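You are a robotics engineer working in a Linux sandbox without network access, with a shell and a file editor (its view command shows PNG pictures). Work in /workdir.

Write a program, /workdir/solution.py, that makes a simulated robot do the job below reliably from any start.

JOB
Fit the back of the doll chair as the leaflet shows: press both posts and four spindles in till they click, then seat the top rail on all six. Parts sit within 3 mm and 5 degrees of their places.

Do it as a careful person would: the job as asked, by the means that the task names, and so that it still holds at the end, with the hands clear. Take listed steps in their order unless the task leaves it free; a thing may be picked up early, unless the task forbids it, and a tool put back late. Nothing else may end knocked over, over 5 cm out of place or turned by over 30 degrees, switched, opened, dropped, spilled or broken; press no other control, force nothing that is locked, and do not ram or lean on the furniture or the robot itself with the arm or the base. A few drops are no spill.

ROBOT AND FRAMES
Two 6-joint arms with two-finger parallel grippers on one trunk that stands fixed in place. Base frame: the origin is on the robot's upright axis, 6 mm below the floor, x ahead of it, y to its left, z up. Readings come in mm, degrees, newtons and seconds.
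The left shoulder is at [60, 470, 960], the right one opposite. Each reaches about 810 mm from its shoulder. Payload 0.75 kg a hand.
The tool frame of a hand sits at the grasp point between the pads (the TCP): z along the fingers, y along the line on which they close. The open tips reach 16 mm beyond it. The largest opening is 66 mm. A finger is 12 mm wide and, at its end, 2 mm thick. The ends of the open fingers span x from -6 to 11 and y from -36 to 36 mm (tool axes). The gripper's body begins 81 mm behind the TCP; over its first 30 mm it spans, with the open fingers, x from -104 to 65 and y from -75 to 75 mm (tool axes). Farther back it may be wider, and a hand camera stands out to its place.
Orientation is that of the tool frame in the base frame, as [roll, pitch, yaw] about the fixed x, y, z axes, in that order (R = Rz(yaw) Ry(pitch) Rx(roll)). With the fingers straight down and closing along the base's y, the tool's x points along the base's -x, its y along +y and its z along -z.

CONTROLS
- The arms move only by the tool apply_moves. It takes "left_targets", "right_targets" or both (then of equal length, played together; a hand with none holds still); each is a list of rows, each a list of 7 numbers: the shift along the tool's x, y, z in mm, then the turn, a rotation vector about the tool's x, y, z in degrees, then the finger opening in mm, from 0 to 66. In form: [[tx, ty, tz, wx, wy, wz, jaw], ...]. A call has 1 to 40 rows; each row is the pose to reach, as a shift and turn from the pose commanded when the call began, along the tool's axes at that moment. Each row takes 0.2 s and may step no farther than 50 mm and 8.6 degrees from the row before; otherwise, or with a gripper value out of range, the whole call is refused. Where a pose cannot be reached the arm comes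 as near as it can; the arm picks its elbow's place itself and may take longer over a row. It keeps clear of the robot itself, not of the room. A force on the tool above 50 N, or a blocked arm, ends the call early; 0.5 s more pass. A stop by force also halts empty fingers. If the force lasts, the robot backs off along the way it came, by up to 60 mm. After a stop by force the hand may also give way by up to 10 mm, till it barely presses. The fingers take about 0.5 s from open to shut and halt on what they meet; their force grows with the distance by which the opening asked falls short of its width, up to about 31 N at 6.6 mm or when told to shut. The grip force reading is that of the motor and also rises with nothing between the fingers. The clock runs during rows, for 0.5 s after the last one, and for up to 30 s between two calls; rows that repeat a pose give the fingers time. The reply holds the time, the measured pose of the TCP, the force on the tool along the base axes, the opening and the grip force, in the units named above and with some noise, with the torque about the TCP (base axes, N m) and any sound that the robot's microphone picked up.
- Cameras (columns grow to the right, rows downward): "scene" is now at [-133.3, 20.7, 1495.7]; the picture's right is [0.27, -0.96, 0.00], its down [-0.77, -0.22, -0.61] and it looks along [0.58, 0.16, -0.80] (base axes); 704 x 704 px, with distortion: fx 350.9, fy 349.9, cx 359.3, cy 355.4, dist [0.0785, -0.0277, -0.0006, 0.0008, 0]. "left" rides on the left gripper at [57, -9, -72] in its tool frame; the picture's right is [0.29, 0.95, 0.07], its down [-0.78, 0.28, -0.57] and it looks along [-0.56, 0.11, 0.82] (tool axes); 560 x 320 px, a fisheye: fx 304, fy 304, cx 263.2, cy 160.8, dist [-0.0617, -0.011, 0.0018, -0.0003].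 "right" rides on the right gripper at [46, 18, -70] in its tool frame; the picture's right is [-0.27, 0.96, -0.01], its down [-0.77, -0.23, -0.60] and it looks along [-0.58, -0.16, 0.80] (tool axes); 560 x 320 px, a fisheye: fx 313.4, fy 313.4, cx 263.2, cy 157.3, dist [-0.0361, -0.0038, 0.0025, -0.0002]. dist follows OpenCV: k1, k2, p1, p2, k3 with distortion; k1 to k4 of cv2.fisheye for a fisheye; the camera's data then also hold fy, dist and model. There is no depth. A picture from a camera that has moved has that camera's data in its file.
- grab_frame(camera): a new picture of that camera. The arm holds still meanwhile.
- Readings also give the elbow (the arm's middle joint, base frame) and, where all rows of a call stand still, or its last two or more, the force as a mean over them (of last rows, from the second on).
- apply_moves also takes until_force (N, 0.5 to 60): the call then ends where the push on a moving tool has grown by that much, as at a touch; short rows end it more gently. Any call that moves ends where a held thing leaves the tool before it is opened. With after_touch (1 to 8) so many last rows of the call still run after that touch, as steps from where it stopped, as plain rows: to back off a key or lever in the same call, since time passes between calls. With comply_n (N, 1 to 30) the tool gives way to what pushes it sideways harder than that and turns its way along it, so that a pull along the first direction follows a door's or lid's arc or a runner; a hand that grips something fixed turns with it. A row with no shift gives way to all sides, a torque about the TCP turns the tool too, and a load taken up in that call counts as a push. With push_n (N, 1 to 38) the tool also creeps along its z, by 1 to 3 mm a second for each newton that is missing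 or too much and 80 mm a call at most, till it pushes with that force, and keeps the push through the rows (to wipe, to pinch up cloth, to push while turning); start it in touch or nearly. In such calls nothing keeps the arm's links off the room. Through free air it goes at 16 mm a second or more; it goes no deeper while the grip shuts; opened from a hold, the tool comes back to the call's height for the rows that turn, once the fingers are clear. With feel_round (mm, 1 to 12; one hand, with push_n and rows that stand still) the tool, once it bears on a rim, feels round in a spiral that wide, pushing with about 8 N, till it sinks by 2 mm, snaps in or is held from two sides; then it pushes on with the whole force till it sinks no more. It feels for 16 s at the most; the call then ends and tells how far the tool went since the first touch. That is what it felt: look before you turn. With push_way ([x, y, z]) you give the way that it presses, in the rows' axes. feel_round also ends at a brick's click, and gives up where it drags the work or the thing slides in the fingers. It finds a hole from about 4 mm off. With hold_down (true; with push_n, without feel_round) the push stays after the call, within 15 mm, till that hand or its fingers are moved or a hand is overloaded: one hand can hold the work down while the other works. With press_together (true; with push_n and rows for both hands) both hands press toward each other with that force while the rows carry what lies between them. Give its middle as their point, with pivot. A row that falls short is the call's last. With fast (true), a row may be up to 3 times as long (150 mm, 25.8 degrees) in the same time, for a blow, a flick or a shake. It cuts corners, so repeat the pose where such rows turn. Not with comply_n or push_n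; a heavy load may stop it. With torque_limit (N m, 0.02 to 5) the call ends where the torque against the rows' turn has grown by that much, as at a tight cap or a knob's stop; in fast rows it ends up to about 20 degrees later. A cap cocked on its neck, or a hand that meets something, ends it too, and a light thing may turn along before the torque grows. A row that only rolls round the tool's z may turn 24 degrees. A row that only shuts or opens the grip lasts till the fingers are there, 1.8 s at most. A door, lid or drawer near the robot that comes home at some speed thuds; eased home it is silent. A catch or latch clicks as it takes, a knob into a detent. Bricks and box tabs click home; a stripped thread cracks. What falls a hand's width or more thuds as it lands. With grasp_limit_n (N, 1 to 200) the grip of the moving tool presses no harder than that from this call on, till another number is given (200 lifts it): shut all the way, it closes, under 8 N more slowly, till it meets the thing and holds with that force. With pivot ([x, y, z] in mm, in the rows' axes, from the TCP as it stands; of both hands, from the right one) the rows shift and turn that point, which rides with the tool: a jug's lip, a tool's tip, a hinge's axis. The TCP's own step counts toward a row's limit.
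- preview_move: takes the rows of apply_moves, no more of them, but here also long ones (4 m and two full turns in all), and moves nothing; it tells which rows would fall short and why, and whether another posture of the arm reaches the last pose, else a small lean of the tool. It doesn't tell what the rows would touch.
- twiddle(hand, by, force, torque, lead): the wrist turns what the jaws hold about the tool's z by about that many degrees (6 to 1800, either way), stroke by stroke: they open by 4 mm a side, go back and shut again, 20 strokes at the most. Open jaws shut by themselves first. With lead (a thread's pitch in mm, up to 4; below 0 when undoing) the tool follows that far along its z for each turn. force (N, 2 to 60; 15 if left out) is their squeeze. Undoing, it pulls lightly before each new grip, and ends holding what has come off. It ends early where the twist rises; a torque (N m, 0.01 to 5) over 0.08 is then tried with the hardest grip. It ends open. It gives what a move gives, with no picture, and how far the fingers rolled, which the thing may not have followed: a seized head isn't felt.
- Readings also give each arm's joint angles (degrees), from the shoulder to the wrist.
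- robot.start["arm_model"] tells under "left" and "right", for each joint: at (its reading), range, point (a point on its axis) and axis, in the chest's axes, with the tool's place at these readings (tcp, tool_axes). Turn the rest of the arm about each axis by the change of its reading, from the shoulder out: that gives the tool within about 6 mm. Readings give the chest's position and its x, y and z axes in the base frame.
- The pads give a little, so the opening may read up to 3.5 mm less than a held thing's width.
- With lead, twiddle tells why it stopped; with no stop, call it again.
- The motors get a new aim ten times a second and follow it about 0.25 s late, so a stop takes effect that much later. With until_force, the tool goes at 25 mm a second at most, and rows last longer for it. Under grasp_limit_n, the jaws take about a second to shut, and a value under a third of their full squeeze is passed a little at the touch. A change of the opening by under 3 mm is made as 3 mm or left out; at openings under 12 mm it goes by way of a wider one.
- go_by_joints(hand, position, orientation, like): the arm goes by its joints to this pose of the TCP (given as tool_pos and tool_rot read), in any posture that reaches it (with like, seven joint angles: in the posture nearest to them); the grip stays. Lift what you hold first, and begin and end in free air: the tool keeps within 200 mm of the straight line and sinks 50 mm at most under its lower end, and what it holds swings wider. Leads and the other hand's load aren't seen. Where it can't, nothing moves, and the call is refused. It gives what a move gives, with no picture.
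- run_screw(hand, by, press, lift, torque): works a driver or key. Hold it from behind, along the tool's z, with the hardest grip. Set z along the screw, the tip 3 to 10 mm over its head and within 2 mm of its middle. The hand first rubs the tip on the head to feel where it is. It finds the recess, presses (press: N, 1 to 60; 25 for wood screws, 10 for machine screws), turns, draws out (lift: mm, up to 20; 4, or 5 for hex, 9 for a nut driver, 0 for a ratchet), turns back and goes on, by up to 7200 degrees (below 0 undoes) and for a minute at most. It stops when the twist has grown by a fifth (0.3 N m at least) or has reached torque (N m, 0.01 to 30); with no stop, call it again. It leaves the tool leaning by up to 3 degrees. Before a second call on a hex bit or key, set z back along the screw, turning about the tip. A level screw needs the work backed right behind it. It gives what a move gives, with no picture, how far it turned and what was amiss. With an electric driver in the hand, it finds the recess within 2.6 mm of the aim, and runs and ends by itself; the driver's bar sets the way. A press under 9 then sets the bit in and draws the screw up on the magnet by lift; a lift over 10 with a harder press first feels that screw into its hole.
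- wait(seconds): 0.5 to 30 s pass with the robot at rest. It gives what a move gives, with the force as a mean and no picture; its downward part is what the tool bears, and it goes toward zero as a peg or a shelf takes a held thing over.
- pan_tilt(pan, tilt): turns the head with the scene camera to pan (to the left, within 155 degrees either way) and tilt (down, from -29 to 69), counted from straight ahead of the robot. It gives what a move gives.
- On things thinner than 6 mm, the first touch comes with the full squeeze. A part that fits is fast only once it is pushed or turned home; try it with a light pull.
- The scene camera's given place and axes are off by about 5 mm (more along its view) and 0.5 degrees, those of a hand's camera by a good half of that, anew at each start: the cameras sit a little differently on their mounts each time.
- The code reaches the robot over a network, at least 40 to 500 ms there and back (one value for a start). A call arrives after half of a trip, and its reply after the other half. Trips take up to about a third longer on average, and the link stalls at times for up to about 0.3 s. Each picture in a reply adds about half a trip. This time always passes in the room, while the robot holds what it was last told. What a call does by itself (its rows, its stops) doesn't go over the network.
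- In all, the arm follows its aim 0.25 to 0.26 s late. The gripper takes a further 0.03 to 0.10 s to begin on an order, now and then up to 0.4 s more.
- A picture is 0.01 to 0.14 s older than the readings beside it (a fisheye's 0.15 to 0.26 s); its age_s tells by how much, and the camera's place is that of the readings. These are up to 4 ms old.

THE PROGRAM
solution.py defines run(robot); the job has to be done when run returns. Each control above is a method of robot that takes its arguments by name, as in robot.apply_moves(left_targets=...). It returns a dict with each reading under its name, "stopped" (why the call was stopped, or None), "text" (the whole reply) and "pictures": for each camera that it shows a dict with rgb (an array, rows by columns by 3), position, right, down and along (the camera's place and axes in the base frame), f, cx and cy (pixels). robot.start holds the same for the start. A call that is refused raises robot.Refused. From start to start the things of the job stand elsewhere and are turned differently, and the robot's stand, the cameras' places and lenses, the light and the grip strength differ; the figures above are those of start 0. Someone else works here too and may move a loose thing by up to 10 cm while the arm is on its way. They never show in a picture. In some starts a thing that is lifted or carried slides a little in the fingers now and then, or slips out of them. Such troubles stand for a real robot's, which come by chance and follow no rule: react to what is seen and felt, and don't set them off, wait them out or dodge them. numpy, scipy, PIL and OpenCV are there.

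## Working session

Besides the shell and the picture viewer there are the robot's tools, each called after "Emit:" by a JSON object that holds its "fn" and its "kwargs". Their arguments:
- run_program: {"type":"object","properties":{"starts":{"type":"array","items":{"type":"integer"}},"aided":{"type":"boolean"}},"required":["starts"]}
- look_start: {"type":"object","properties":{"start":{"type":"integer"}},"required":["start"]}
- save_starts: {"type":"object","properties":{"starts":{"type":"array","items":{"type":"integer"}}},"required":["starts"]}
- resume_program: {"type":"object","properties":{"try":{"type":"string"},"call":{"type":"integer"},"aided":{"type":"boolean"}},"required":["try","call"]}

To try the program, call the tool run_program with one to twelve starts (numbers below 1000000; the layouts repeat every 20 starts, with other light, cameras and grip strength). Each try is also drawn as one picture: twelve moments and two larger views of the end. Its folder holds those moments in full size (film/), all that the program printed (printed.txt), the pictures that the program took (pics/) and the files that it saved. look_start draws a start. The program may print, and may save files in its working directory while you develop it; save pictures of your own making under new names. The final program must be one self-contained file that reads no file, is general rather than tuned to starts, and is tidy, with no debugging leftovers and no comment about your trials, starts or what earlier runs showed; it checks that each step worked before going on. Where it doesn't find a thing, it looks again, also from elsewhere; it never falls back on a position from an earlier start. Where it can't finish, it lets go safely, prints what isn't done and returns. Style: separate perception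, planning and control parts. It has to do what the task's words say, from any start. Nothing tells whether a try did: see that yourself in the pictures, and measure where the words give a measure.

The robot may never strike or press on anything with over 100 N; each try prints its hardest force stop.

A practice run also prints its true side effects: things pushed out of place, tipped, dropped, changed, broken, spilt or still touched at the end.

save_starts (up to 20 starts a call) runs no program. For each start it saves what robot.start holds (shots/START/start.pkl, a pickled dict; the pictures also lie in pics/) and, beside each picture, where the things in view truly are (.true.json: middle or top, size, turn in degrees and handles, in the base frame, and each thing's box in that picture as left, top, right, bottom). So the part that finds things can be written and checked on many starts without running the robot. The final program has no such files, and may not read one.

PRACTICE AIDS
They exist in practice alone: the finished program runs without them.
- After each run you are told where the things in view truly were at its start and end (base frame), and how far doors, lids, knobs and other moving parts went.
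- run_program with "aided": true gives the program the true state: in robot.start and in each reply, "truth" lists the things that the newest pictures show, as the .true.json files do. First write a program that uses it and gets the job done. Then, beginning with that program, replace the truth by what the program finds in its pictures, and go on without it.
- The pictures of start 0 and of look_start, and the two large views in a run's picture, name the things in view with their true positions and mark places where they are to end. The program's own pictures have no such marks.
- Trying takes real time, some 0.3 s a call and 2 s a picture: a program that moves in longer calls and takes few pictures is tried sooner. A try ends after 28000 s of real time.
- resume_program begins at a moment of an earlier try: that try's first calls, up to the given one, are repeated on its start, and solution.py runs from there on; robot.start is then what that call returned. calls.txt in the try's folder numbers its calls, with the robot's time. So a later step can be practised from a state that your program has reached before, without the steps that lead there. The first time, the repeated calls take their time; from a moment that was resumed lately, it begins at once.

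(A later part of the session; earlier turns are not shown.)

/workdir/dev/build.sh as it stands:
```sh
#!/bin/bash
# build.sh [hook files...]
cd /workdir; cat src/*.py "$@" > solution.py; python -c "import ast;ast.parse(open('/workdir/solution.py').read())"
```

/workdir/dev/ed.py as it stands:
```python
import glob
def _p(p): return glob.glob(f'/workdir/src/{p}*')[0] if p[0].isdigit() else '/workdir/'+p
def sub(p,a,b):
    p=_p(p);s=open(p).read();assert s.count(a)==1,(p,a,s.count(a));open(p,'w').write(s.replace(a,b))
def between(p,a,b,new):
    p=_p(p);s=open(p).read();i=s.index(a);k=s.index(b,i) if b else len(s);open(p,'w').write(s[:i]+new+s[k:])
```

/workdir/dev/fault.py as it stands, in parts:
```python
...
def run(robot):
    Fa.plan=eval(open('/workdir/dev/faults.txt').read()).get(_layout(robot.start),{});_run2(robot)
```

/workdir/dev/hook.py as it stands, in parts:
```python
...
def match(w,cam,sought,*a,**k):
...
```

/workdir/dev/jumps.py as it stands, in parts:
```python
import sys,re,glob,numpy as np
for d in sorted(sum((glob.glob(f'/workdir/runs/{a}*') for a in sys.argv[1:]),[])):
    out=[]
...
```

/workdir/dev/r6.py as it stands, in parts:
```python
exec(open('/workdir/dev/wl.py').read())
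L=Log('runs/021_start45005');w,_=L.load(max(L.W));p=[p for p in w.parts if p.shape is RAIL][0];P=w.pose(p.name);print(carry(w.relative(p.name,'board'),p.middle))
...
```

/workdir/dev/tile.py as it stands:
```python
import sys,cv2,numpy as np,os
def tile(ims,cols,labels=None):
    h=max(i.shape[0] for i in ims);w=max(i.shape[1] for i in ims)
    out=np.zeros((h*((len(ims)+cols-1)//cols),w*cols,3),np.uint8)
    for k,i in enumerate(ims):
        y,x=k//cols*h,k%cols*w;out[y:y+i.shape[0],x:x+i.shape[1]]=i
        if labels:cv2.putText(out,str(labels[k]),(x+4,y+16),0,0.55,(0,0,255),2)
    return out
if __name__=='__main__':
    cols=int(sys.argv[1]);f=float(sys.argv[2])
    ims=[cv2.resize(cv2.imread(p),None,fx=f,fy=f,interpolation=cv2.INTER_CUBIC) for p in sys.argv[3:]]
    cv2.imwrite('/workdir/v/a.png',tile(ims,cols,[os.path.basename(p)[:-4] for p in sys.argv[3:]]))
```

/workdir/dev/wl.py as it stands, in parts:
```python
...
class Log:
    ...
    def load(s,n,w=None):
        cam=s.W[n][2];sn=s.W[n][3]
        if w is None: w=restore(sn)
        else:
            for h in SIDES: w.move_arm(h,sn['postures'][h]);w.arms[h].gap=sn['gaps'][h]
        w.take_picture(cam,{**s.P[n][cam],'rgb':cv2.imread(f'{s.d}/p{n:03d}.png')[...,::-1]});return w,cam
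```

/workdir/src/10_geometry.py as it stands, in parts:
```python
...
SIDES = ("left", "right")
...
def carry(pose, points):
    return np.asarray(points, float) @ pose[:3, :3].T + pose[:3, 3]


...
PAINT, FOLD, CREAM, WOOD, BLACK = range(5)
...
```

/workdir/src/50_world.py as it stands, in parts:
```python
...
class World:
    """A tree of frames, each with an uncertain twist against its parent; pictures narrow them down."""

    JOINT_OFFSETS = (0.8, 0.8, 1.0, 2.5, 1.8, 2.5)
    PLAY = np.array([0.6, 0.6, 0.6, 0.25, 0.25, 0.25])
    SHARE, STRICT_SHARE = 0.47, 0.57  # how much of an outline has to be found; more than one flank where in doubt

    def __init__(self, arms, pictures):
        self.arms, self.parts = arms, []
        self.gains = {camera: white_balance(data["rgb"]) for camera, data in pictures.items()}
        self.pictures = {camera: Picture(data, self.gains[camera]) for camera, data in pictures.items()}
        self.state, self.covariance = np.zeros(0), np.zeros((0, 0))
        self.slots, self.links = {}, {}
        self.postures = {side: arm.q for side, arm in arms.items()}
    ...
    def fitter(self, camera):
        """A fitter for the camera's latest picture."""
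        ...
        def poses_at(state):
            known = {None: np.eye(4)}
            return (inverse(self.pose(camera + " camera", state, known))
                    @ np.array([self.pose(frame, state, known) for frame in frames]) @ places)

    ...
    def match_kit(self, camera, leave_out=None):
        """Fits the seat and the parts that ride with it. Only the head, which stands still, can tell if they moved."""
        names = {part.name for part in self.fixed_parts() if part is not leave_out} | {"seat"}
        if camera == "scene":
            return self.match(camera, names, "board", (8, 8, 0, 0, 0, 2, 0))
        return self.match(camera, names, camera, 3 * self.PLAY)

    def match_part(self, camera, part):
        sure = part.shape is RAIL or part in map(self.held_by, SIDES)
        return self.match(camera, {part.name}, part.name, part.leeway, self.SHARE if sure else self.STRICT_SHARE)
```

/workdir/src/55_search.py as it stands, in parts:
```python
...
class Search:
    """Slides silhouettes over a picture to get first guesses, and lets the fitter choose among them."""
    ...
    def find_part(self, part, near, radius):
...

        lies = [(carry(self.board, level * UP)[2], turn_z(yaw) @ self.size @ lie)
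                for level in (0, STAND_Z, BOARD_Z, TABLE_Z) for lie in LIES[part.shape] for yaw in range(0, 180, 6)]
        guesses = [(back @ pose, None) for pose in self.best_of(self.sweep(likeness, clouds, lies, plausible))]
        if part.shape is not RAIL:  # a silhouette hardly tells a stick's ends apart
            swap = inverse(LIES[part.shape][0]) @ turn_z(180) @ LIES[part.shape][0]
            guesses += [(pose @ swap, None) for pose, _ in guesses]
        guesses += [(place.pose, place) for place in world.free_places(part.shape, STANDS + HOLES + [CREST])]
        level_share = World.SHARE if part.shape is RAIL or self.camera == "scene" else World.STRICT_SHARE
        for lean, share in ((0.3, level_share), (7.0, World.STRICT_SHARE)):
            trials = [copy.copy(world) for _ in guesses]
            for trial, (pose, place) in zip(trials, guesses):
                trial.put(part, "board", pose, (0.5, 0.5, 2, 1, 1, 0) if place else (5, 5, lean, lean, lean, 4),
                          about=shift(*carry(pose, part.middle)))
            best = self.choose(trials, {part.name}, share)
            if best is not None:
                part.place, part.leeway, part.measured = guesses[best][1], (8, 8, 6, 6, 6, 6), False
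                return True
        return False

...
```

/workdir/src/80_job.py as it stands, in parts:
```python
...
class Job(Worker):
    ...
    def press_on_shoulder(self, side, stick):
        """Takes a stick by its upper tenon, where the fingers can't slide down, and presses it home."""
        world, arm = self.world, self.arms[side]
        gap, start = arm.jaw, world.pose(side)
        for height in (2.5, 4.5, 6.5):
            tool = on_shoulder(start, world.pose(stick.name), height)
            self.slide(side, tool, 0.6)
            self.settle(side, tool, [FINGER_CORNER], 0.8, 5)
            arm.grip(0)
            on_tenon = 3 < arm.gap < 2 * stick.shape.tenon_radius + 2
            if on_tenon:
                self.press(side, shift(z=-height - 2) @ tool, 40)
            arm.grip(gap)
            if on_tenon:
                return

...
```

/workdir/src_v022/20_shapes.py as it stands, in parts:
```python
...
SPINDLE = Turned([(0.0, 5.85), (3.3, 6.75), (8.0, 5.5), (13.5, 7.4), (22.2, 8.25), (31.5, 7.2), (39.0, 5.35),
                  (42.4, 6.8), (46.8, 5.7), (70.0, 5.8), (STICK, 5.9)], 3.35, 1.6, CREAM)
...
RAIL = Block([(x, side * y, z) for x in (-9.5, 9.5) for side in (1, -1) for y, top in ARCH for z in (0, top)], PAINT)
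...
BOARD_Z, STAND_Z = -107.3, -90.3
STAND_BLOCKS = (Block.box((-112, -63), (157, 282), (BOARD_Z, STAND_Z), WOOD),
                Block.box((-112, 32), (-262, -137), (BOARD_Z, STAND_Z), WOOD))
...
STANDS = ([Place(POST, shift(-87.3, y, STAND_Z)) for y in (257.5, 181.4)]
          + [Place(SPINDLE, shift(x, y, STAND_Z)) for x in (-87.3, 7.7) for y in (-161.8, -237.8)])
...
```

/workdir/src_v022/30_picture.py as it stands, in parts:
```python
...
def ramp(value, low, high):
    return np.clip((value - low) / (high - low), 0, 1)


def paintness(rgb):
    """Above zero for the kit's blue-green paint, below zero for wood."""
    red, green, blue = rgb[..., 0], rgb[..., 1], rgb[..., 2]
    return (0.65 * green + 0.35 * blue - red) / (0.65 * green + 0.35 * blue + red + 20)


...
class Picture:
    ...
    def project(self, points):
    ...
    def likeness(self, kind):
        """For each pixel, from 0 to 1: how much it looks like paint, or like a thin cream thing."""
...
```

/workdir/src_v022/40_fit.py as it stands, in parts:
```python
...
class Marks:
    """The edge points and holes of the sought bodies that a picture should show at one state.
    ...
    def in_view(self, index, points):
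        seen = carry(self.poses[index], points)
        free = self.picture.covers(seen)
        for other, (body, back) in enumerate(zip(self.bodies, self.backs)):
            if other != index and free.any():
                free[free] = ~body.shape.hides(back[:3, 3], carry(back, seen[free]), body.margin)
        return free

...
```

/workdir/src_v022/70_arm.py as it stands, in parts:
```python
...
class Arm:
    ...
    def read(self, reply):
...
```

```bash
cd /workdir && grep -v '^ *#[0-9]* [lr] [0-9]* t\|> slide\|> travel\|> go_home\|> settle\|make_way\|kit fit' runs/023_start11/trace.txt | sed -n '/FAULT/,$p' | grep -n 'find_part\|locate\|inspect\|approach\|!!\|spindle 1 \|= False' | cut -c1-190 | head -60
```

```text
3:          !! Trouble('dropped')
9:        > find_part spindle 1 [429.3, 92.8, 875.8] 450 [#94 t213]
13:      > locate spindle 1 [#94 t213]
18:        > inspect right spindle 1 [402.8, -32.8, 792.0] 40 [#96 t225]
19:          > find_part spindle 1 [402.8, -32.8, 792.0] 40 [#97 t225]
24:          #99 right spindle 1 None err [ 32.5  14.3 -54.8] tilt 99.5/38 miss [[-69.0, -16.9, -76.2]] lean [-18.8 -53.3] doubt 4.50 (0.0s)
28:          #101 right spindle 1 fit 26/31 s0.3 err [ 33.7  12.5 -54. ] tilt 103.2/38 miss [[-68.2, -19.5, -71.8]] lean [-18.6 -52.6] doubt 6.62 (0.1s)
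32:    > approach Step(spindle 2,h4,left,z56 y0 d38 c11.1) [#101 t236]
79:        > find_part spindle 1 [429.4, 92.6, 875.5] 450 [#152 t341]
83:      > locate spindle 1 [#152 t341]
88:        > inspect right spindle 1 [402.8, -33.7, 791.7] 40 [#154 t352]
89:          > find_part spindle 1 [402.8, -33.7, 791.7] 40 [#155 t352]
94:          #157 right spindle 1 None err [ 31.8  12.9 -56.6] tilt 91.9/39 miss [[-22.1, 104.7, 3.7]] lean [-21.  -53.3] doubt 1.21 (0.0s)
98:          #159 right spindle 1 False err [ 31.8  13.  -56.6] tilt 91.9/39 miss [[-22.0, 104.8, 3.7]] lean [-21.  -53.3] doubt 1.21 (0.1s)
99:          = False
101:        > find_part spindle 1 [429.6, 92.7, 875.4] 600 [#161 t368]
106:        > inspect right spindle 1 [402.8, -33.7, 791.5] 40 [#162 t374]
107:          > find_part spindle 1 [402.8, -33.7, 791.5] 40 [#163 t374]
112:          #165 right spindle 1 False err [ 28.6  10.5 -50.5] tilt 92.7/39 miss [[-24.7, 102.1, 10.6]] lean [-21.6 -53. ] doubt 3.89 (0.1s)
113:          = False
118:        > inspect left spindle 1 [410.4, 304.6, 766.7] 220 [#168 t392]
120:          > find_part spindle 1 [410.4, 304.6, 766.7] 220 [#169 t392]
121:            = False
122:          = False
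127:        > inspect right spindle 1 [428.3, -109.8, 766.7] 220 [#171 t405]
128:          > find_part spindle 1 [428.3, -109.8, 766.7] 220 [#172 t405]
133:          #174 right spindle 1 False err [ 91.7 -24.7 -55.8] tilt 91.8/0 miss [[85.3, 29.3, 3.6]] lean [  4.3 -57.1] doubt 1.34 (0.1s)
134:          = False
139:        > inspect left spindle 1 [288.1, 86.5, 766.6] 220 [#176 t421]
140:          > find_part spindle 1 [288.1, 86.5, 766.6] 220 [#177 t421]
141:            = False
142:          = False
146:        > inspect left spindle 1 [540.6, 97.7, 766.6] 220 [#178 t432]
147:          > find_part spindle 1 [540.6, 97.7, 766.6] 220 [#179 t432]
152:          #181 left spindle 1 fit 57/73 s6.2 err [-5.7  6.  -2.8] tilt 4.4/0 miss [[-3.1, 3.0, -3.2]] lean [-3.5  2.7] doubt 2.74 (0.2s)
156:    > approach Step(spindle 1,h3,left,z108 y1 d54 c2.1) [#181 t439]
158:      #184 left spindle 1 None err [-5.7  6.  -2.8] tilt 4.4/0 miss [[-3.1, 3.0, -3.2]] lean [-3.5  2.7] doubt 2.73 (0.1s)
159:      #186 left spindle 1 None err [-5.6  5.9 -2.8] tilt 4.4/0 miss [[-3.1, 3.0, -3.2]] lean [-3.5  2.7] doubt 2.73 (0.1s)
160:    > secure left spindle 1 [#188 t452]
161:      > press_on_shoulder left spindle 1 [#188 t452]
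163:      !! Trouble("spindle 1 hasn't gone home")
172:    > approach Step(spindle 1,h3,left,z108 y1 d54 c2.1) [#202 t471]
174:      #205 left spindle 1 None err [-5.7  5.9 -2.8] tilt 4.4/0 miss [[-3.1, 3.0, -3.2]] lean [-3.5  2.7] doubt 2.73 (0.1s)
175:      #207 left spindle 1 None err [-5.7  5.9 -2.8] tilt 4.4/0 miss [[-3.1, 3.0, -3.2]] lean [-3.5  2.7] doubt 2.73 (0.1s)
176:    > secure left spindle 1 [#210 t483]
177:      > press_on_shoulder left spindle 1 [#210 t483]
179:      !! Trouble("spindle 1 hasn't gone home")
188:    > approach Step(spindle 1,h3,left,z108 y1 d54 c2.1) [#224 t501]
190:      #227 left spindle 1 fit 36/44 s1.6 err [-3.2  2.6 -5.5] tilt 3.4/0 miss [[-7.6, 3.6, -5.8]] lean [ 3.1 -1.2] doubt 3.41 (0.1s)
191:      #229 left spindle 1 fit 31/39 s1.1 err [-2.9  2.1 -7.1] tilt 5.1/0 miss [[-9.0, 3.9, -7.3]] lean [ 4.7 -1.8] doubt 2.09 (0.1s)
192:    > secure left spindle 1 [#231 t514]
193:      > press_on_shoulder left spindle 1 [#231 t514]
196:      !! Trouble("spindle 1 hasn't gone home")
205:    > approach Step(spindle 1,h3,left,z106 y3 d25 c3.2) [#257 t548]
207:      #260 left spindle 1 None err [-3.9  3.  -7. ] tilt 5.1/0 miss [[-9.1, 4.0, -7.3]] lean [ 4.7 -1.8] doubt 2.11 (0.0s)
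208:      #262 left spindle 1 None err [-3.8  3.  -7. ] tilt 5.1/0 miss [[-9.1, 4.0, -7.3]] lean [ 4.7 -1.8] doubt 2.10 (0.0s)
209:    > secure left spindle 1 [#263 t560]
210:      > press_on_shoulder left spindle 1 [#263 t560]
213:      !! Trouble("spindle 1 hasn't gone home")
222:    > approach Step(spindle 1,h3,left,z106 y3 d25 c3.2) [#293 t599]
```

```bash
cd /workdir && for d in runs/0*; do if grep -q "Trouble" $d/printed.txt 2>/dev/null && ! grep -q FAULT $d/trace.txt 2>/dev/null; then echo "$d: $(grep Trouble $d/printed.txt | head -2 | cut -c10-90 | tr '\n' '|')"; fi; done; ls runs | wc -l
```

```text
runs/007_start0: ouble("top rail didn't click")| Trouble(f"{step.part.name} didn't click")|
runs/007_start2: ouble("post 2 didn't click")| Trouble(f"{step.part.name} didn't click")|
runs/009_start0: ble('no free way for the left arm')| Trouble(f"no free way for the {side} arm")|
runs/011_start1: le("spindle 1 didn't click")|
runs/011_start10: le("spindle 4 didn't click")|
runs/011_start13: le('top rail is not where it was')|
runs/011_start6: le('the right arm is at the end of its reach')|
runs/011_start9: le("spindle 1 didn't click")|
runs/012_start1005: le('top rail is not seen in the hand')|
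runs/019_start31001: there is no free way for the right arm.|there is no free way for the right arm.|
runs/019_start33009: there is no free way for the left arm.|
runs/019_start37018: there is no free way for the left arm.|
runs/019_start38019: there is no free way for the left arm.|there is no free way for the left arm.|
runs/019_start42005: there is no free way for the left arm.|there is no free way for the left arm.|
runs/020_start33009: there is no free way for the left arm.|
runs/020_start42005: there is no free way for the left arm.|there is no free way for the left arm.|
runs/021_start45005: stopped in row 7 (left hand): the held thing left the tool; the commanded pose is|top rail is not between the fingers.|
runs/021_start51007: spindle 1 is not between the fingers.|spindle 1 is not where it was.|
107
```

```bash
cd /workdir && grep -v '^ *#[0-9]* [lr] [0-9]* t\|> slide\|> travel\|> go_home\|> settle\|= True\|make_way\|kit fit' runs/023_start4/trace.txt | sed -n '/pick_up left post 1 \[#72/,$p' | cut -c1-190 | head -70
```

```text
    > pick_up left post 1 [#72 t150]
      #75 left kit None board [430.7  60.5 865.6] -3.9 1.0414 chair [0.5 0.5 0.1] play [-0.2 -0.1  0.1 -0.   0.   0. ] err [-2.4  3.1  0.6] (0.0s)
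      #75 left post 1 fit 59/61 s0.8 err [-3.4  1.  -0.1] tilt 91.5/91 pinch z83.8 y0.1 d5.1 dip -24.2 -0.2 miss [[30.4, -28.8, 40.5]] lean [ 10.  -56.4] doubt 1.44 (0.0s)
    > deliver left r23 [#75 t154]
      > bring left r23 [18.7 23.5 10.4] [#75 t154]
        > check_grasp left r23 [18.7 23.5 10.4] [#76 t160]
          #77 left post 1 fit 57/59 s0.1 err [-4.5  1.9 -0.8] tilt 92.6/92 pinch z84.0 y0.0 d5.0 dip -24.1 -0.2 miss [[-22.9, -35.2, 60.1]] lean [-49.6 -28.6] doubt 0.82 (0.1s)
      > enter left r23 [18.7 23.5 10.4] [#78 t163]
        > measure left r23 [18.7 23.5 10.4] [#78 t163]
          > check_grasp left r23 [18.7 23.5 10.4] [#78 t163]
            #79 left post 1 fit 36/59 s0.1 err [-4.7  2.7 -0.5] tilt 92.1/92 pinch z84.0 y0.0 d5.0 dip -24.2 -0.2 miss [[-25.1, -34.4, 41.8]] lean [-49.5 -28.7] doubt 0.76 (0.1s)
          > watch right post 1 .. [#79 t163]
            #81 right post 1 fit 27/28 s0.5 err [-1.7  4.   0.5] tilt 91.5/92 pinch z86.7 y-0.1 d3.4 dip -23.5 -0.5 miss [[-22.7, -33.4, 42.2]] lean [-49.7 -28.5] doubt 1.38 (0.1s)
            = fit 27/28 s0.5
          > watch right post 1 .. [#81 t171]
            #83 right post 1 fit 62/73 s1.3 err [-2.   4.1  0.3] tilt 91.6/92 pinch z86.6 y-0.1 d3.4 dip -23.7 -0.2 miss [[-23.0, -32.9, 42.4]] lean [-49.5 -28.7] doubt 0.54 (0.1s)
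            = fit 62/73 s1.3
        #86 right post 1 fit 69/75 s2.3 err [-1.7  2.8  0.4] tilt 91.9/92 pinch z86.5 y-0.1 d3.6 dip -23.7 -0.1 miss [[-25.5, -35.4, 36.9]] lean [-49.5 -28.7] doubt 0.51 (0.1s)
        SINK left 8.7 [-0.   0.1 -7.3] [-0.01  0.66  0.24  0.02 -0.46 -0.25]
        #89 right post 1 fit 51/69 s0.8 err [-1.9  3.6  0.6] tilt 92.0/92 pinch z86.4 y-0.2 d3.4 dip -23.7 -0.2 miss [[-25.6, -35.7, 24.8]] lean [-49.6 -28.5] doubt 0.62 (0.1s)
      > press left [371.9  44.5 883.2] 6 [#89 t187]
      > let_go left r23 [18.7 23.5 10.4] [#92 t191]
    > secure left post 1 [#93 t192]
      > back_off left [#93 t192]
  > advance [#94 t195]
    > review [#94 t195]
      #95 scene check 6 fit 287/307 s2.0
      > spot_loose_parts [#95 t195]
        #95 scene check 1 fit 117/125 s1.7
    > choose_step [#95 t195]
      = Step(post 1,s0,left,z55 y0 d36 c4.9)
    > approach Step(post 1,s0,left,z55 y0 d36 c4.9) [#95 t195]
      #100 left post 1 False err [-1.4  3.7  0.2] tilt 91.9/91 miss [[-25.0, -35.6, 22.4]] lean [-49.6 -28.6] doubt 2.00 (0.1s)
      !! Trouble('post 1 is not where it was')
  > recover [#100 t214]
  > advance [#102 t216]
    > review [#102 t216]
      #103 scene check 6 fit 186/193 s2.3
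      > spot_loose_parts [#103 t216]
        > find_part post 1 [431.5, 60.7, 865.0] 450 [#103 t216]
          = False
        #103 scene check 1 None
    > choose_step [#103 t216]
      > locate post 1 [#103 t216]
        > find_part post 1 [431.5, 60.7, 865.0] 600 [#105 t222]
        > peer_at [358.6, -571.1, 741.6] [#105 t222]
          = right
        > inspect right post 1 [358.6, -571.1, 741.6] 40 [#106 t229]
          #107 right kit None board [431.5  60.8 865. ] -3.8 1.0417 chair [ 0.   0.3 -0.2] play [-0.  0.  0.  0.  0.  0.] err [-2.2  3.2 -0. ] (0.0s)
          > find_part post 1 [358.6, -571.1, 741.6] 40 [#107 t229]
            = False
          = False
        > peer_at [435.5, 279.7, 753.2] [#107 t229]
          = left
        > inspect left post 1 [435.5, 279.7, 753.2] 220 [#110 t242]
          #111 left kit None board [431.5  60.8 865. ] -3.8 1.0417 chair [ 0.   0.3 -0.2] play [-0. -0. -0. -0.  0. -0.] err [-2.2  3.2 -0. ] (0.0s)
          > find_part post 1 [435.5, 279.7, 753.2] 220 [#111 t242]
            = False
          = False
        > peer_at [407.3, -146.4, 753.2] [#111 t242]
          = right
        > inspect right post 1 [407.3, -146.4, 753.2] 220 [#113 t250]
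          > find_part post 1 [407.3, -146.4, 753.2] 220 [#114 t250]
            = False
          = False
        > peer_at [286.1, 70.5, 752.9] [#114 t250]
          = left
        > inspect left post 1 [286.1, 70.5, 752.9] 220 [#116 t259]
          > find_part post 1 [286.1, 70.5, 752.9] 220 [#117 t259]
            = False
```

```bash
cd /workdir && cat > /tmp/e.py <<'EOF'
import sys; sys.path.insert(0,'/workdir/dev')
from ed import *
sub('50','''        sure = part.shape is RAIL or part in map(self.held_by, SIDES)
        return self.match(camera, {part.name}, part.name, part.leeway, self.SHARE if sure else self.STRICT_SHARE)
''','''        """Fits one part. Any wooden edge may pass for one flank of a spindle, so that has to show more."""
        sure = part.shape.kind == PAINT or part in map(self.held_by, SIDES)
        return self.match(camera, {part.name}, part.name, part.leeway, self.SHARE if sure else self.STRICT_SHARE)
''')
sub('50','# how much of an outline has to be found; more than one flank where in doubt','# how much of an outline has to be found')
sub('55','World.SHARE if part.shape is RAIL or self.camera == "scene"','World.SHARE if part.shape.kind == PAINT or self.camera == "scene"')
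sub('55','''                part.place, part.leeway, part.measured = guesses[best][1], (8, 8, 6, 6, 6, 6), False
''','''                part.place, part.measured = guesses[best][1], False
                part.leeway = (1, 1, 3, 1, 1, 1) if part.place else (8, 8, 6, 6, 6, 6)
''')
sub('80','''            if on_tenon:
                return
''','''            if on_tenon:
                return
        stick.measured = False
''')
EOF
python /tmp/e.py && dev/build.sh dev/hook.py dev/fault.py && awk 'length>120' src/*.py | wc -l; grep -v '^ *#[0-9]* [lr] [0-9]* t\|> slide\|> travel\|> go_home\|> settle\|make_way\|kit fit' runs/023_start0/trace.txt | sed -n '/FAULT/,$p' | grep  'locate\|approach\|!!\|[tf] spindle 2 [fFN]' | cut -c1-170 | head -50; ls runs/023_start11/o1[0-9]*right.jpg | head -3
```

```text
0
          !! Trouble('dropped')
      > locate spindle 2 [#162 t388]
          #178 right spindle 2 fit 61/92 s6.2 err [-35.  -47.4  -4.9] tilt 89.0/92 miss [[-33.4, 17.0, 12.5]] lean [  0.5 -57.3] doubt 1.69 (0.2s)
    > approach Step(spindle 2,s2,right,z66 y-3 d36 c4.8) [#178 t453]
      #181 right spindle 2 fit 60/91 s3.3 err [-34.4 -47.4  -5. ] tilt 88.3/92 miss [[-32.0, 17.0, 11.8]] lean [ -0.2 -57.3] doubt 1.08 (0.2s)
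      #183 right spindle 2 fit 74/105 s0.3 err [-35.4 -44.   -4.6] tilt 89.0/92 miss [[-32.1, 20.5, 12.9]] lean [ -0.1 -57.3] doubt 1.64 (0.2s)
        !! Trouble('spindle 2 is not between the fingers')
      > locate spindle 2 [#192 t484]
          #201 right spindle 2 fit 70/101 s7.8 err [-33.5 -52.6  -4.3] tilt 88.0/92 miss [[-31.5, -29.4, 12.2]] lean [-1.1 57.2] doubt 3.29 (0.2s)
    > approach Step(spindle 2,s3,right,z65 y3 d24 c3.9) [#201 t517]
      #204 right spindle 2 False err [-33.5 -52.7  -4.3] tilt 88.0/92 miss [[-31.5, -29.4, 12.2]] lean [-1.1 57.2] doubt 3.29 (0.1s)
      !! Trouble('spindle 2 is not where it was')
      > locate spindle 2 [#207 t530]
          #212 right spindle 2 False err [  5.7 -72.6  41.2] tilt 1.0/92 (0.1s)
          #224 right spindle 2 False err [ 12.7  13.4 -16.8] tilt 91.9/92 miss [[34.2, 22.4, 3.7]] lean [-5.3 57. ] doubt 2.14 (0.1s)
          #231 left spindle 2 False err [ 82.7 149.6 -55.8] tilt 91.9/0 miss [[71.5, -24.7, -86.7]] lean [ -0.3 -57.3] doubt 1.63 (0.2s)
          #235 left spindle 2 False err [-220.8  356.5 -166.9] tilt 91.8/0 miss [[-128.0, 288.3, -106.2]] lean [ 7.9 56.7] doubt 3.18 (0.2s)
          #240 right spindle 2 fit 66/96 s9.4 err [-38.7 -59.    6.6] tilt 92.5/92 miss [[-40.4, -34.2, 27.7]] lean [ 1.2 57.2] doubt 3.28 (0.2s)
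    > approach Step(spindle 2,s3,right,z65 y3 d24 c1.9) [#240 t657]
      #243 right spindle 2 fit 48/52 s7.4 err [-50.  -62.6  20.2] tilt 90.0/92 miss [[-51.0, -34.8, 38.7]] lean [ 0.1 57.3] doubt 4.27 (0.1s)
      #245 right spindle 2 fit 61/76 s0.5 err [-52.3 -67.3  19.2] tilt 88.8/92 miss [[-53.1, -38.7, 36.5]] lean [-1.3 57.3] doubt 4.36 (0.2s)
        !! Trouble('spindle 2 is not between the fingers')
      > locate spindle 2 [#253 t682]
    > approach Step(spindle 4,h1,left,z83 y0 d38 c4.6) [#265 t735]
      !! Trouble('no hand can get at spindle 2 and bring it to its place')
      > locate spindle 2 [#295 t798]
          #309 right spindle 2 False err [ 11.8  12.7 -16.7] tilt 91.9/92 miss [[32.1, 22.1, 3.7]] lean [-4.2 57.1] doubt 2.44 (0.1s)
          #316 left spindle 2 fit 67/71 s8.5 err [-6.8  7.8  1.9] tilt 4.7/0 miss [[-0.3, 0.9, 1.6]] lean [-3.4  3.3] doubt 2.33 (0.2s)
    > approach Step(spindle 2,h2,left,z108 y1 d55 c2.7) [#316 t884]
      #319 left spindle 2 None err [-6.8  7.8  1.9] tilt 4.7/0 miss [[-0.3, 0.9, 1.6]] lean [-3.4  3.3] doubt 2.32 (0.0s)
      #321 left spindle 2 fit 44/45 s0.7 err [-0.7  3.7  0.6] tilt 3.4/0 miss [[3.1, -3.9, 0.3]] lean [-2.   2.7] doubt 3.63 (0.2s)
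      !! Trouble("spindle 2 hasn't gone home")
    > approach Step(spindle 2,h2,left,z108 y1 d43 c3.4) [#346 t934]
      #349 left spindle 2 None err [-1.5  3.4  0.7] tilt 3.4/0 miss [[3.0, -3.6, 0.3]] lean [-2.   2.7] doubt 3.64 (0.0s)
      #351 left spindle 2 None err [-1.6  3.5  0.7] tilt 3.4/0 miss [[2.9, -3.7, 0.4]] lean [-2.   2.7] doubt 3.64 (0.0s)
      !! Trouble("spindle 2 hasn't gone home")
    > approach Step(spindle 2,h2,left,z108 y1 d43 c3.5) [#376 t982]
      #379 left spindle 2 None err [-0.7  3.6  0.7] tilt 3.4/0 miss [[2.9, -3.6, 0.4]] lean [-2.1  2.7] doubt 3.66 (0.0s)
      #381 left spindle 2 None err [-0.8  3.7  0.7] tilt 3.4/0 miss [[2.9, -3.6, 0.4]] lean [-2.1  2.7] doubt 3.66 (0.0s)
      !! Trouble("spindle 2 hasn't gone home")
    > approach Step(spindle 2,h2,left,z108 y1 d43 c3.4) [#407 t1032]
      #410 left spindle 2 None err [-0.7  3.7  0.7] tilt 3.4/0 miss [[2.7, -3.6, 0.4]] lean [-2.1  2.7] doubt 3.67 (0.0s)
      #412 left spindle 2 None err [-0.7  3.8  0.7] tilt 3.4/0 miss [[2.7, -3.7, 0.4]] lean [-2.1  2.7] doubt 3.67 (0.0s)
      !! Trouble("spindle 2 hasn't gone home")
    > approach Step(spindle 2,h2,left,z108 y1 d43 c3.4) [#437 t1080]
      #440 left spindle 2 None err [-2.1  4.5  0.7] tilt 3.3/1 miss [[2.3, -3.2, 0.5]] lean [-2.1  2.7] doubt 3.68 (0.0s)
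      #442 left spindle 2 None err [-2.1  4.6  0.7] tilt 3.3/1 miss [[2.3, -3.2, 0.5]] lean [-2.2  2.7] doubt 3.67 (0.0s)
      !! Trouble("spindle 2 hasn't gone home")
    > approach Step(spindle 2,h2,left,z107 y1 d33 c3.2) [#465 t1125]
      #468 left spindle 2 None err [-0.6  4.3  0.8] tilt 3.3/1 miss [[2.2, -3.2, 0.5]] lean [-2.2  2.7] doubt 3.69 (0.0s)
runs/023_start11/o101_right.jpg
runs/023_start11/o117_right.jpg
runs/023_start11/o119_right.jpg
```

```bash
cd /workdir && python - <<'EOF'
import cv2,numpy as np
ims=[cv2.imread(f) for f in ('runs/023_start0/o178_right.jpg','runs/023_start0/o224_right.jpg','runs/023_start11/o101_right.jpg','runs/023_start11/o174_right.jpg')]
ims=[cv2.resize(i,None,fx=.65,fy=.65,interpolation=cv2.INTER_AREA) for i in ims]
cv2.imwrite('v/t1.jpg',np.vstack([np.hstack(ims[:2]),np.hstack(ims[2:])]))
EOF
```

```text
(no output)
```

View /workdir/v/t1.jpg

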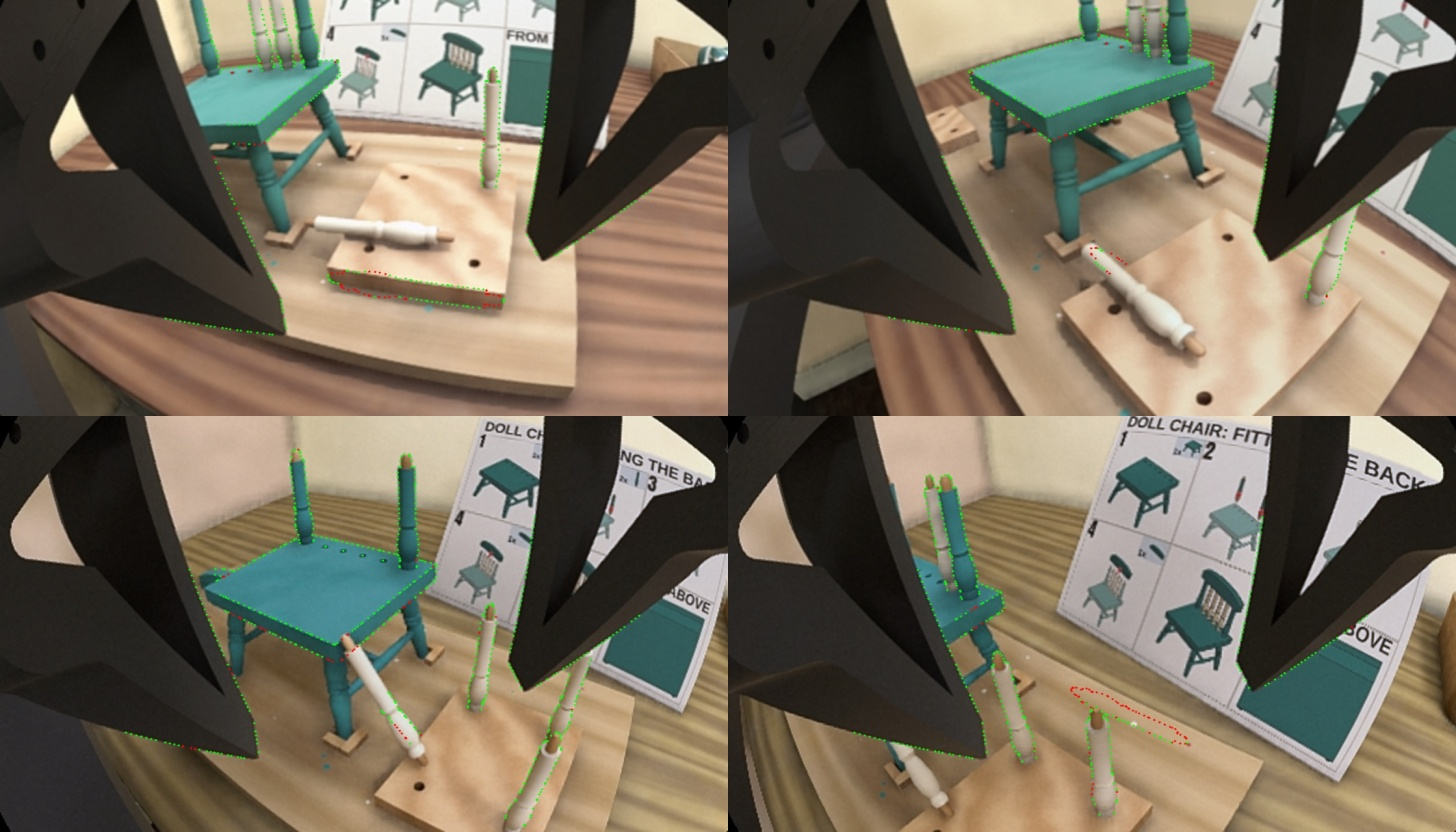

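```bash
cd /workdir && cat dev/wl.py; grep -n "find_part" runs/023_start0/trace.txt | head -30 | cut -c1-120
```

```text
exec(open('/workdir/dev/lib.py').read())
_ALL=HOLES+STANDS+RESTS+[CREST,None]
class FakeArm:
    def __init__(s,side,q,gap): s.side=side;s.q=q;s.gap=gap;s.kinematics=Kinematics(side);s.tool=s.kinematics.tool(q);s.jaw=gap
def restore(sn):
    w=World.__new__(World)
    w.arms={h:FakeArm(h,sn['postures'][h],sn['gaps'][h]) for h in SIDES}
    w.state,w.covariance,w.slots,w.links,w.postures,w.gains=sn['state'],sn['cov'],sn['slots'],sn['links'],sn['postures'],sn['gains']
    w.parts=[];w.pictures={}
    for d in sn['parts']:
        p=Part(d['name'],{'p':POST,'s':SPINDLE,'t':RAIL}[d['name'][0]]);vars(p).update(d);p.place=_ALL[d['place']];w.parts.append(p)
    return w
def routes(d):
    return [e for e in pickle.load(open(d+'/log.pkl','rb')) if e[1]=='route']
def wrapped(angle, period=360.0): return (angle + period / 2) % period - period / 2
def fs(f): return f and f"{f.found:.0f}/{f.expected:.0f} s{f.surprise:.1f} m{f.merit:.0f}"
class Log:
    def __init__(s,d):
        s.d=d;L=pickle.load(open(d+'/log.pkl','rb'));s.W={e[0]:e for e in L if e[1]=='world'};s.P={e[0]:e[4] for e in L if e[1]=='grab_frame'};s.L=L
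    def load(s,n,w=None):
        cam=s.W[n][2];sn=s.W[n][3]
        if w is None: w=restore(sn)
        else:
            for h in SIDES: w.move_arm(h,sn['postures'][h]);w.arms[h].gap=sn['gaps'][h]
        w.take_picture(cam,{**s.P[n][cam],'rgb':cv2.imread(f'{s.d}/p{n:03d}.png')[...,::-1]});return w,cam
12:        > find_part top rail [453.5, 139.9, 878.8] 450 [#3 t4]
436:        > find_part spindle 2 [458.5, 140.1, 874.0] 450 [#162 t388]
452:          > find_part spindle 2 [403.1, -67.9, 790.9] 40 [#165 t400]
461:        > find_part spindle 2 [458.5, 140.2, 873.7] 600 [#167 t410]
471:          > find_part spindle 2 [404.2, -73.0, 790.6] 40 [#169 t416]
486:          > find_part spindle 2 [394.1, 341.0, 765.9] 220 [#173 t431]
500:          > find_part spindle 2 [501.0, -56.0, 765.9] 220 [#176 t445]
545:        > find_part spindle 2 [458.5, 140.2, 873.4] 450 [#192 t484]
559:          > find_part spindle 2 [404.7, -76.3, 790.3] 40 [#195 t494]
568:        > find_part spindle 2 [458.4, 140.2, 873.4] 600 [#197 t502]
578:          > find_part spindle 2 [405.5, -77.8, 790.3] 40 [#199 t508]
607:        > find_part spindle 2 [458.5, 140.2, 873.3] 450 [#207 t530]
621:          > find_part spindle 2 [244.6, -220.0, 753.1] 40 [#210 t539]
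638:        > find_part spindle 2 [458.5, 140.3, 873.3] 600 [#214 t552]
648:          > find_part spindle 2 [401.4, -64.8, 790.2] 40 [#216 t558]
662:          > find_part spindle 2 [394.4, 341.2, 765.7] 220 [#219 t572]
676:          > find_part spindle 2 [500.8, -56.1, 765.7] 220 [#222 t586]
698:          > find_part spindle 2 [322.9, 104.1, 765.7] 220 [#227 t606]
709:          > find_part spindle 2 [565.1, 168.9, 765.7] 220 [#229 t615]
728:          > find_part spindle 2 [205.5, 311.2, 765.7] 220 [#233 t630]
750:          > find_part spindle 2 [324.5, -134.4, 765.7] 220 [#238 t651]
792:        > find_part spindle 2 [458.6, 140.1, 873.3] 450 [#253 t682]
803:        > find_part spindle 2 [458.6, 140.1, 873.3] 600 [#255 t691]
814:          > find_part spindle 2 [401.1, -62.6, 790.2] 40 [#258 t699]
828:          > find_part spindle 2 [394.6, 341.0, 765.7] 220 [#261 t713]
842:          > find_part spindle 2 [500.7, -56.2, 765.7] 220 [#264 t727]
953:        > find_part spindle 2 [458.8, 140.1, 873.4] 600 [#299 t813]
963:          > find_part spindle 2 [403.2, -68.9, 790.3] 40 [#301 t819]
977:          > find_part spindle 2 [394.8, 341.0, 765.8] 220 [#304 t832]
991:          > find_part spindle 2 [500.8, -56.2, 765.8] 220 [#307 t846]
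```

```bash
cd /workdir && cat dev/lib.py | head -20; cat > dev/s1.py <<'EOF'
exec(open('/workdir/dev/wl.py').read())
def new(self):
    smooth = cv2.GaussianBlur(self.rgb, (0, 0), 0.7)
    white, kernel = smooth.min(axis=2), np.ones((45, 45) if self.fisheye else (11, 11), np.uint8)
    pale = white ** 3 / (smooth.max(axis=2) + 1) ** 2
    ground = cv2.morphologyEx(pale, cv2.MORPH_OPEN, kernel)
    return ramp(pale / (ground + 1), 1.3, 1.7) * ramp(white, 50, 80) * (paintness(smooth) < 0.05)*ramp(paintness(smooth),-0.1,-0.07)
rows=[]
for d,n in (('023_start0',165),('023_start0',224),('023_start11',101),('023_start0',162)):
    w,cam=Log('/workdir/runs/'+d).load(n);p=w.pictures[cam]
    r=np.hstack([np.clip(p.rgb,0,255)[...,::-1]]+[np.repeat(x[...,None],3,2)*255 for x in (p.likeness(CREAM),new(p))]).astype(np.uint8)
    if cam=='scene': r=np.hstack([cv2.resize(r[230:390,k*704+260:k*704+540],None,fx=2,fy=2) for k in range(3)])
    else: r=r[::-1]
    rows.append(r)
cv2.imwrite('/workdir/v/t1.jpg',np.vstack(rows))
EOF
python dev/s1.py
```

```text
import glob,json,pickle,sys,time,os
sys.path.insert(0,'/workdir/dev')
for _f in sorted(glob.glob('/workdir/src/*.py')): exec(compile(open(_f).read(),_f,'exec'))
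from tile import tile
np.set_printoptions(precision=2,suppress=True,linewidth=200)
def loadpic(path):
    p=json.load(open(path+'.json'));p['rgb']=cv2.imread(path+'.png')[...,::-1].copy();return p
def big(pic,f=2): return cv2.resize(np.clip(pic.rgb,0,255).astype(np.uint8)[...,::-1],None,fx=f,fy=f,interpolation=cv2.INTER_CUBIC)
def dots(im,uv,col,f=2,r=1,th=-1):
    for u in np.asarray(uv).reshape(-1,2):
        if np.abs(u).max()<5000: cv2.circle(im,(int(round(((u[0]+.5)*f-.5)*8)),int(round(((u[1]+.5)*f-.5)*8))),int(r*8),col,th,cv2.LINE_AA,3)
def truejig(s):
    t=json.load(open(f'/workdir/shots/{s%20}/pics/000_scene.true.json'))['things']
    g=lambda n:[x for x in t if x['name']==n]
    c=g('doll chair')[0];P=np.array([x['centre'][:2] for x in g('back post')+g('spindle')]+[c['centre'][:2]])
    A=np.r_[[s.pose[0,3]+1j*s.pose[1,3] for s in STANDS],-1.6];a,b=np.polyfit(A,P[:,0]+1j*P[:,1],1)
    return np.array([b.real,b.imag,c['foot_top_z'][1],np.degrees(np.angle(a)),abs(a)])
def toolpose(d,h):
    T=shift(*d[h+'_tool_pos']);T[:3,:3]=Rotation.from_euler('xyz',d[h+'_tool_rot'],degrees=True).as_matrix();return T
def warp(pic,M,O,A,B,w,h):
```

View /workdir/v/t1.jpg

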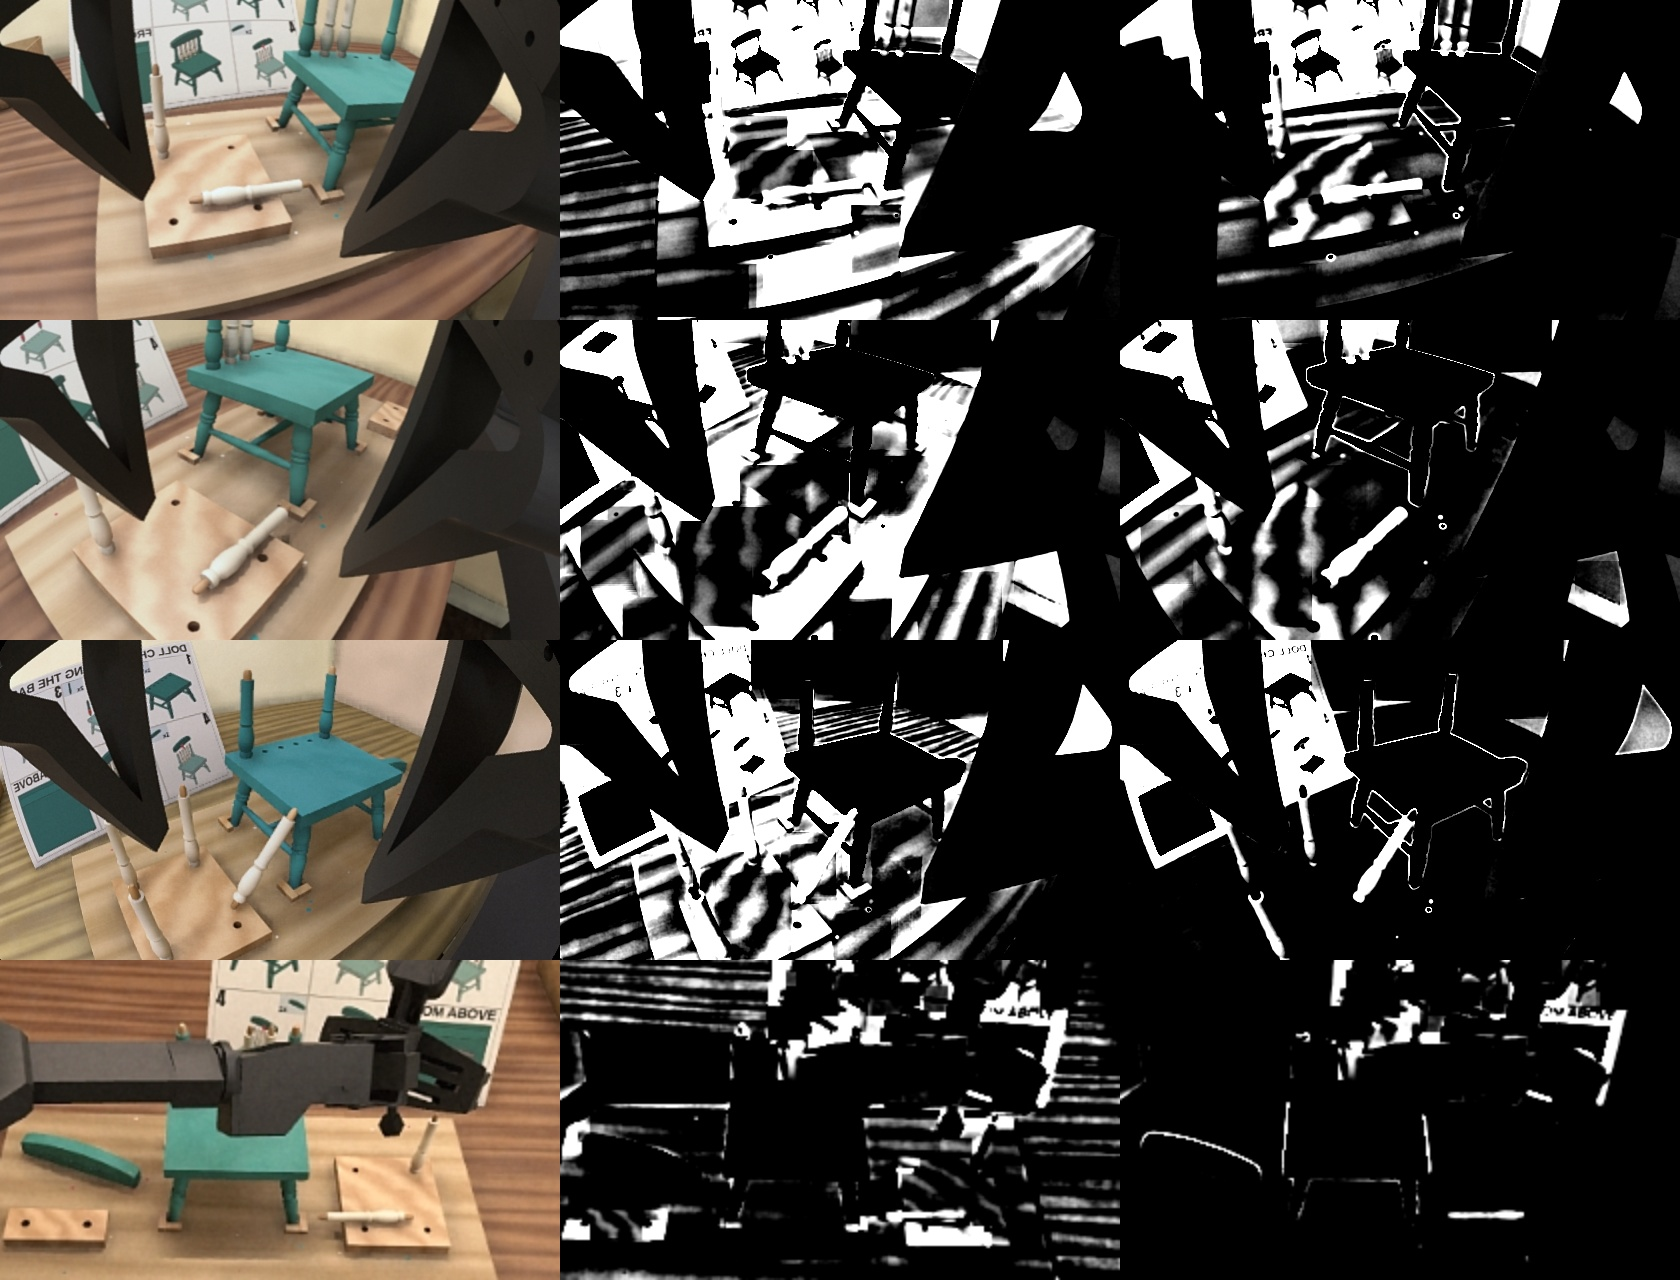

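```bash
cd /workdir && cat > dev/s2.py <<'EOF'
exec(open('/workdir/dev/wl.py').read())
def A(self):
    smooth = cv2.GaussianBlur(self.rgb, (0, 0), 0.7)
    white, kernel = smooth.min(axis=2), np.ones((45, 45) if self.fisheye else (11, 11), np.uint8)
    pale = white ** 3 / (smooth.max(axis=2) + 1) ** 2
    ground = cv2.morphologyEx(pale, cv2.MORPH_OPEN, kernel)
    return ramp(pale / (ground + 1), 1.3, 1.7) * ramp(white, 50, 80) * (paintness(smooth) < 0.05)*ramp(paintness(smooth),-0.1,-0.07)
def B(self,lo=.07,hi=.14):
    smooth = cv2.GaussianBlur(self.rgb, (0, 0), 0.7)
    white, kernel = smooth.min(axis=2), np.ones((45, 45) if self.fisheye else (11, 11), np.uint8)
    pale = cv2.morphologyEx(white / (smooth.max(axis=2) + 1), cv2.MORPH_TOPHAT, kernel)
    return ramp(pale, lo, hi) * ramp(white, 50, 80) * (paintness(smooth) < 0.05)
R={'scene':[],'hand':[]}
for d in sorted(glob.glob('/workdir/runs/02[13]*')+glob.glob('/workdir/runs/019*')):
    L=Log(d);ns=[n for n in sorted(L.W) if n>4]
    for want in ('scene','right'):
        for n in [n for n in ns if L.W[n][2]==want][:12]:
            w,cam=L.load(n);S=Search(w,cam);p=S.picture
            if not w.match_kit(cam):continue
            S=Search(w,cam);ft=w.fitter(cam);M=ft.poses_at(w.state);m=Marks(p,ft.bodies,{'seat'},M,M[None]*0,np.zeros(11));ins=[];out=[]
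            for k,b in enumerate(ft.bodies):
                if b.shape is SPINDLE and [q for q in w.parts if q.name==b.name][0].place in STANDS:
                    P=np.c_[np.zeros((20,2)),np.linspace(10,80,20)];ins+=list(p.project(carry(M[k],P[m.in_view(k,P)])))
                if b.shape is STAND_BLOCKS[1]:
                    P=np.random.default_rng(0).uniform((-110,-260,STAND_Z),(30,-140,STAND_Z),(200,3));out+=list(p.project(carry(M[k],P[m.in_view(k,P)])))
            if len(ins)<20 or len(out)<50:continue
            g=lambda X,u:X[tuple(np.round(u).astype(int).T[::-1])].mean()
            R['scene' if cam=='scene' else 'hand'].append([g(X,u) for X in (p.likeness(CREAM),A(p),B(p),B(p,.1,.17)) for u in (ins,out)]);break
for k,v in R.items(): print(k,len(v));print(np.percentile(v,(0,10,50,90,100),axis=0))
EOF
python dev/s2.py
```

```text
Traceback (most recent call last):
  File "/workdir/dev/s2.py", line 15, in <module>
    L=Log(d);ns=[n for n in sorted(L.W) if n>4]
  File "<string>", line 19, in __init__
FileNotFoundError: [Errno 2] No such file or directory: '/workdir/runs/019_start31001/log.pkl'
```

```bash
cd /workdir && sed -i "s#+glob.glob('/workdir/runs/019\*')##" dev/s2.py && python dev/s2.py
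```

```text
scene 18
[[0.   0.19 0.   0.   0.   0.   0.   0.  ]
 [0.   0.22 0.   0.   0.   0.   0.   0.  ]
 [0.   0.29 0.   0.   0.01 0.02 0.   0.  ]
 [0.02 0.36 0.   0.   0.06 0.08 0.01 0.03]
 [0.06 0.36 0.   0.08 0.16 0.27 0.04 0.1 ]]
hand 17
[[0.03 0.27 0.   0.   0.03 0.01 0.   0.  ]
 [0.26 0.36 0.   0.   0.09 0.08 0.02 0.  ]
 [0.52 0.69 0.27 0.08 0.46 0.24 0.26 0.1 ]
 [0.9  0.81 0.81 0.55 0.98 0.56 0.95 0.45]
 [0.99 0.95 0.95 0.69 1.   0.61 1.   0.47]]
```

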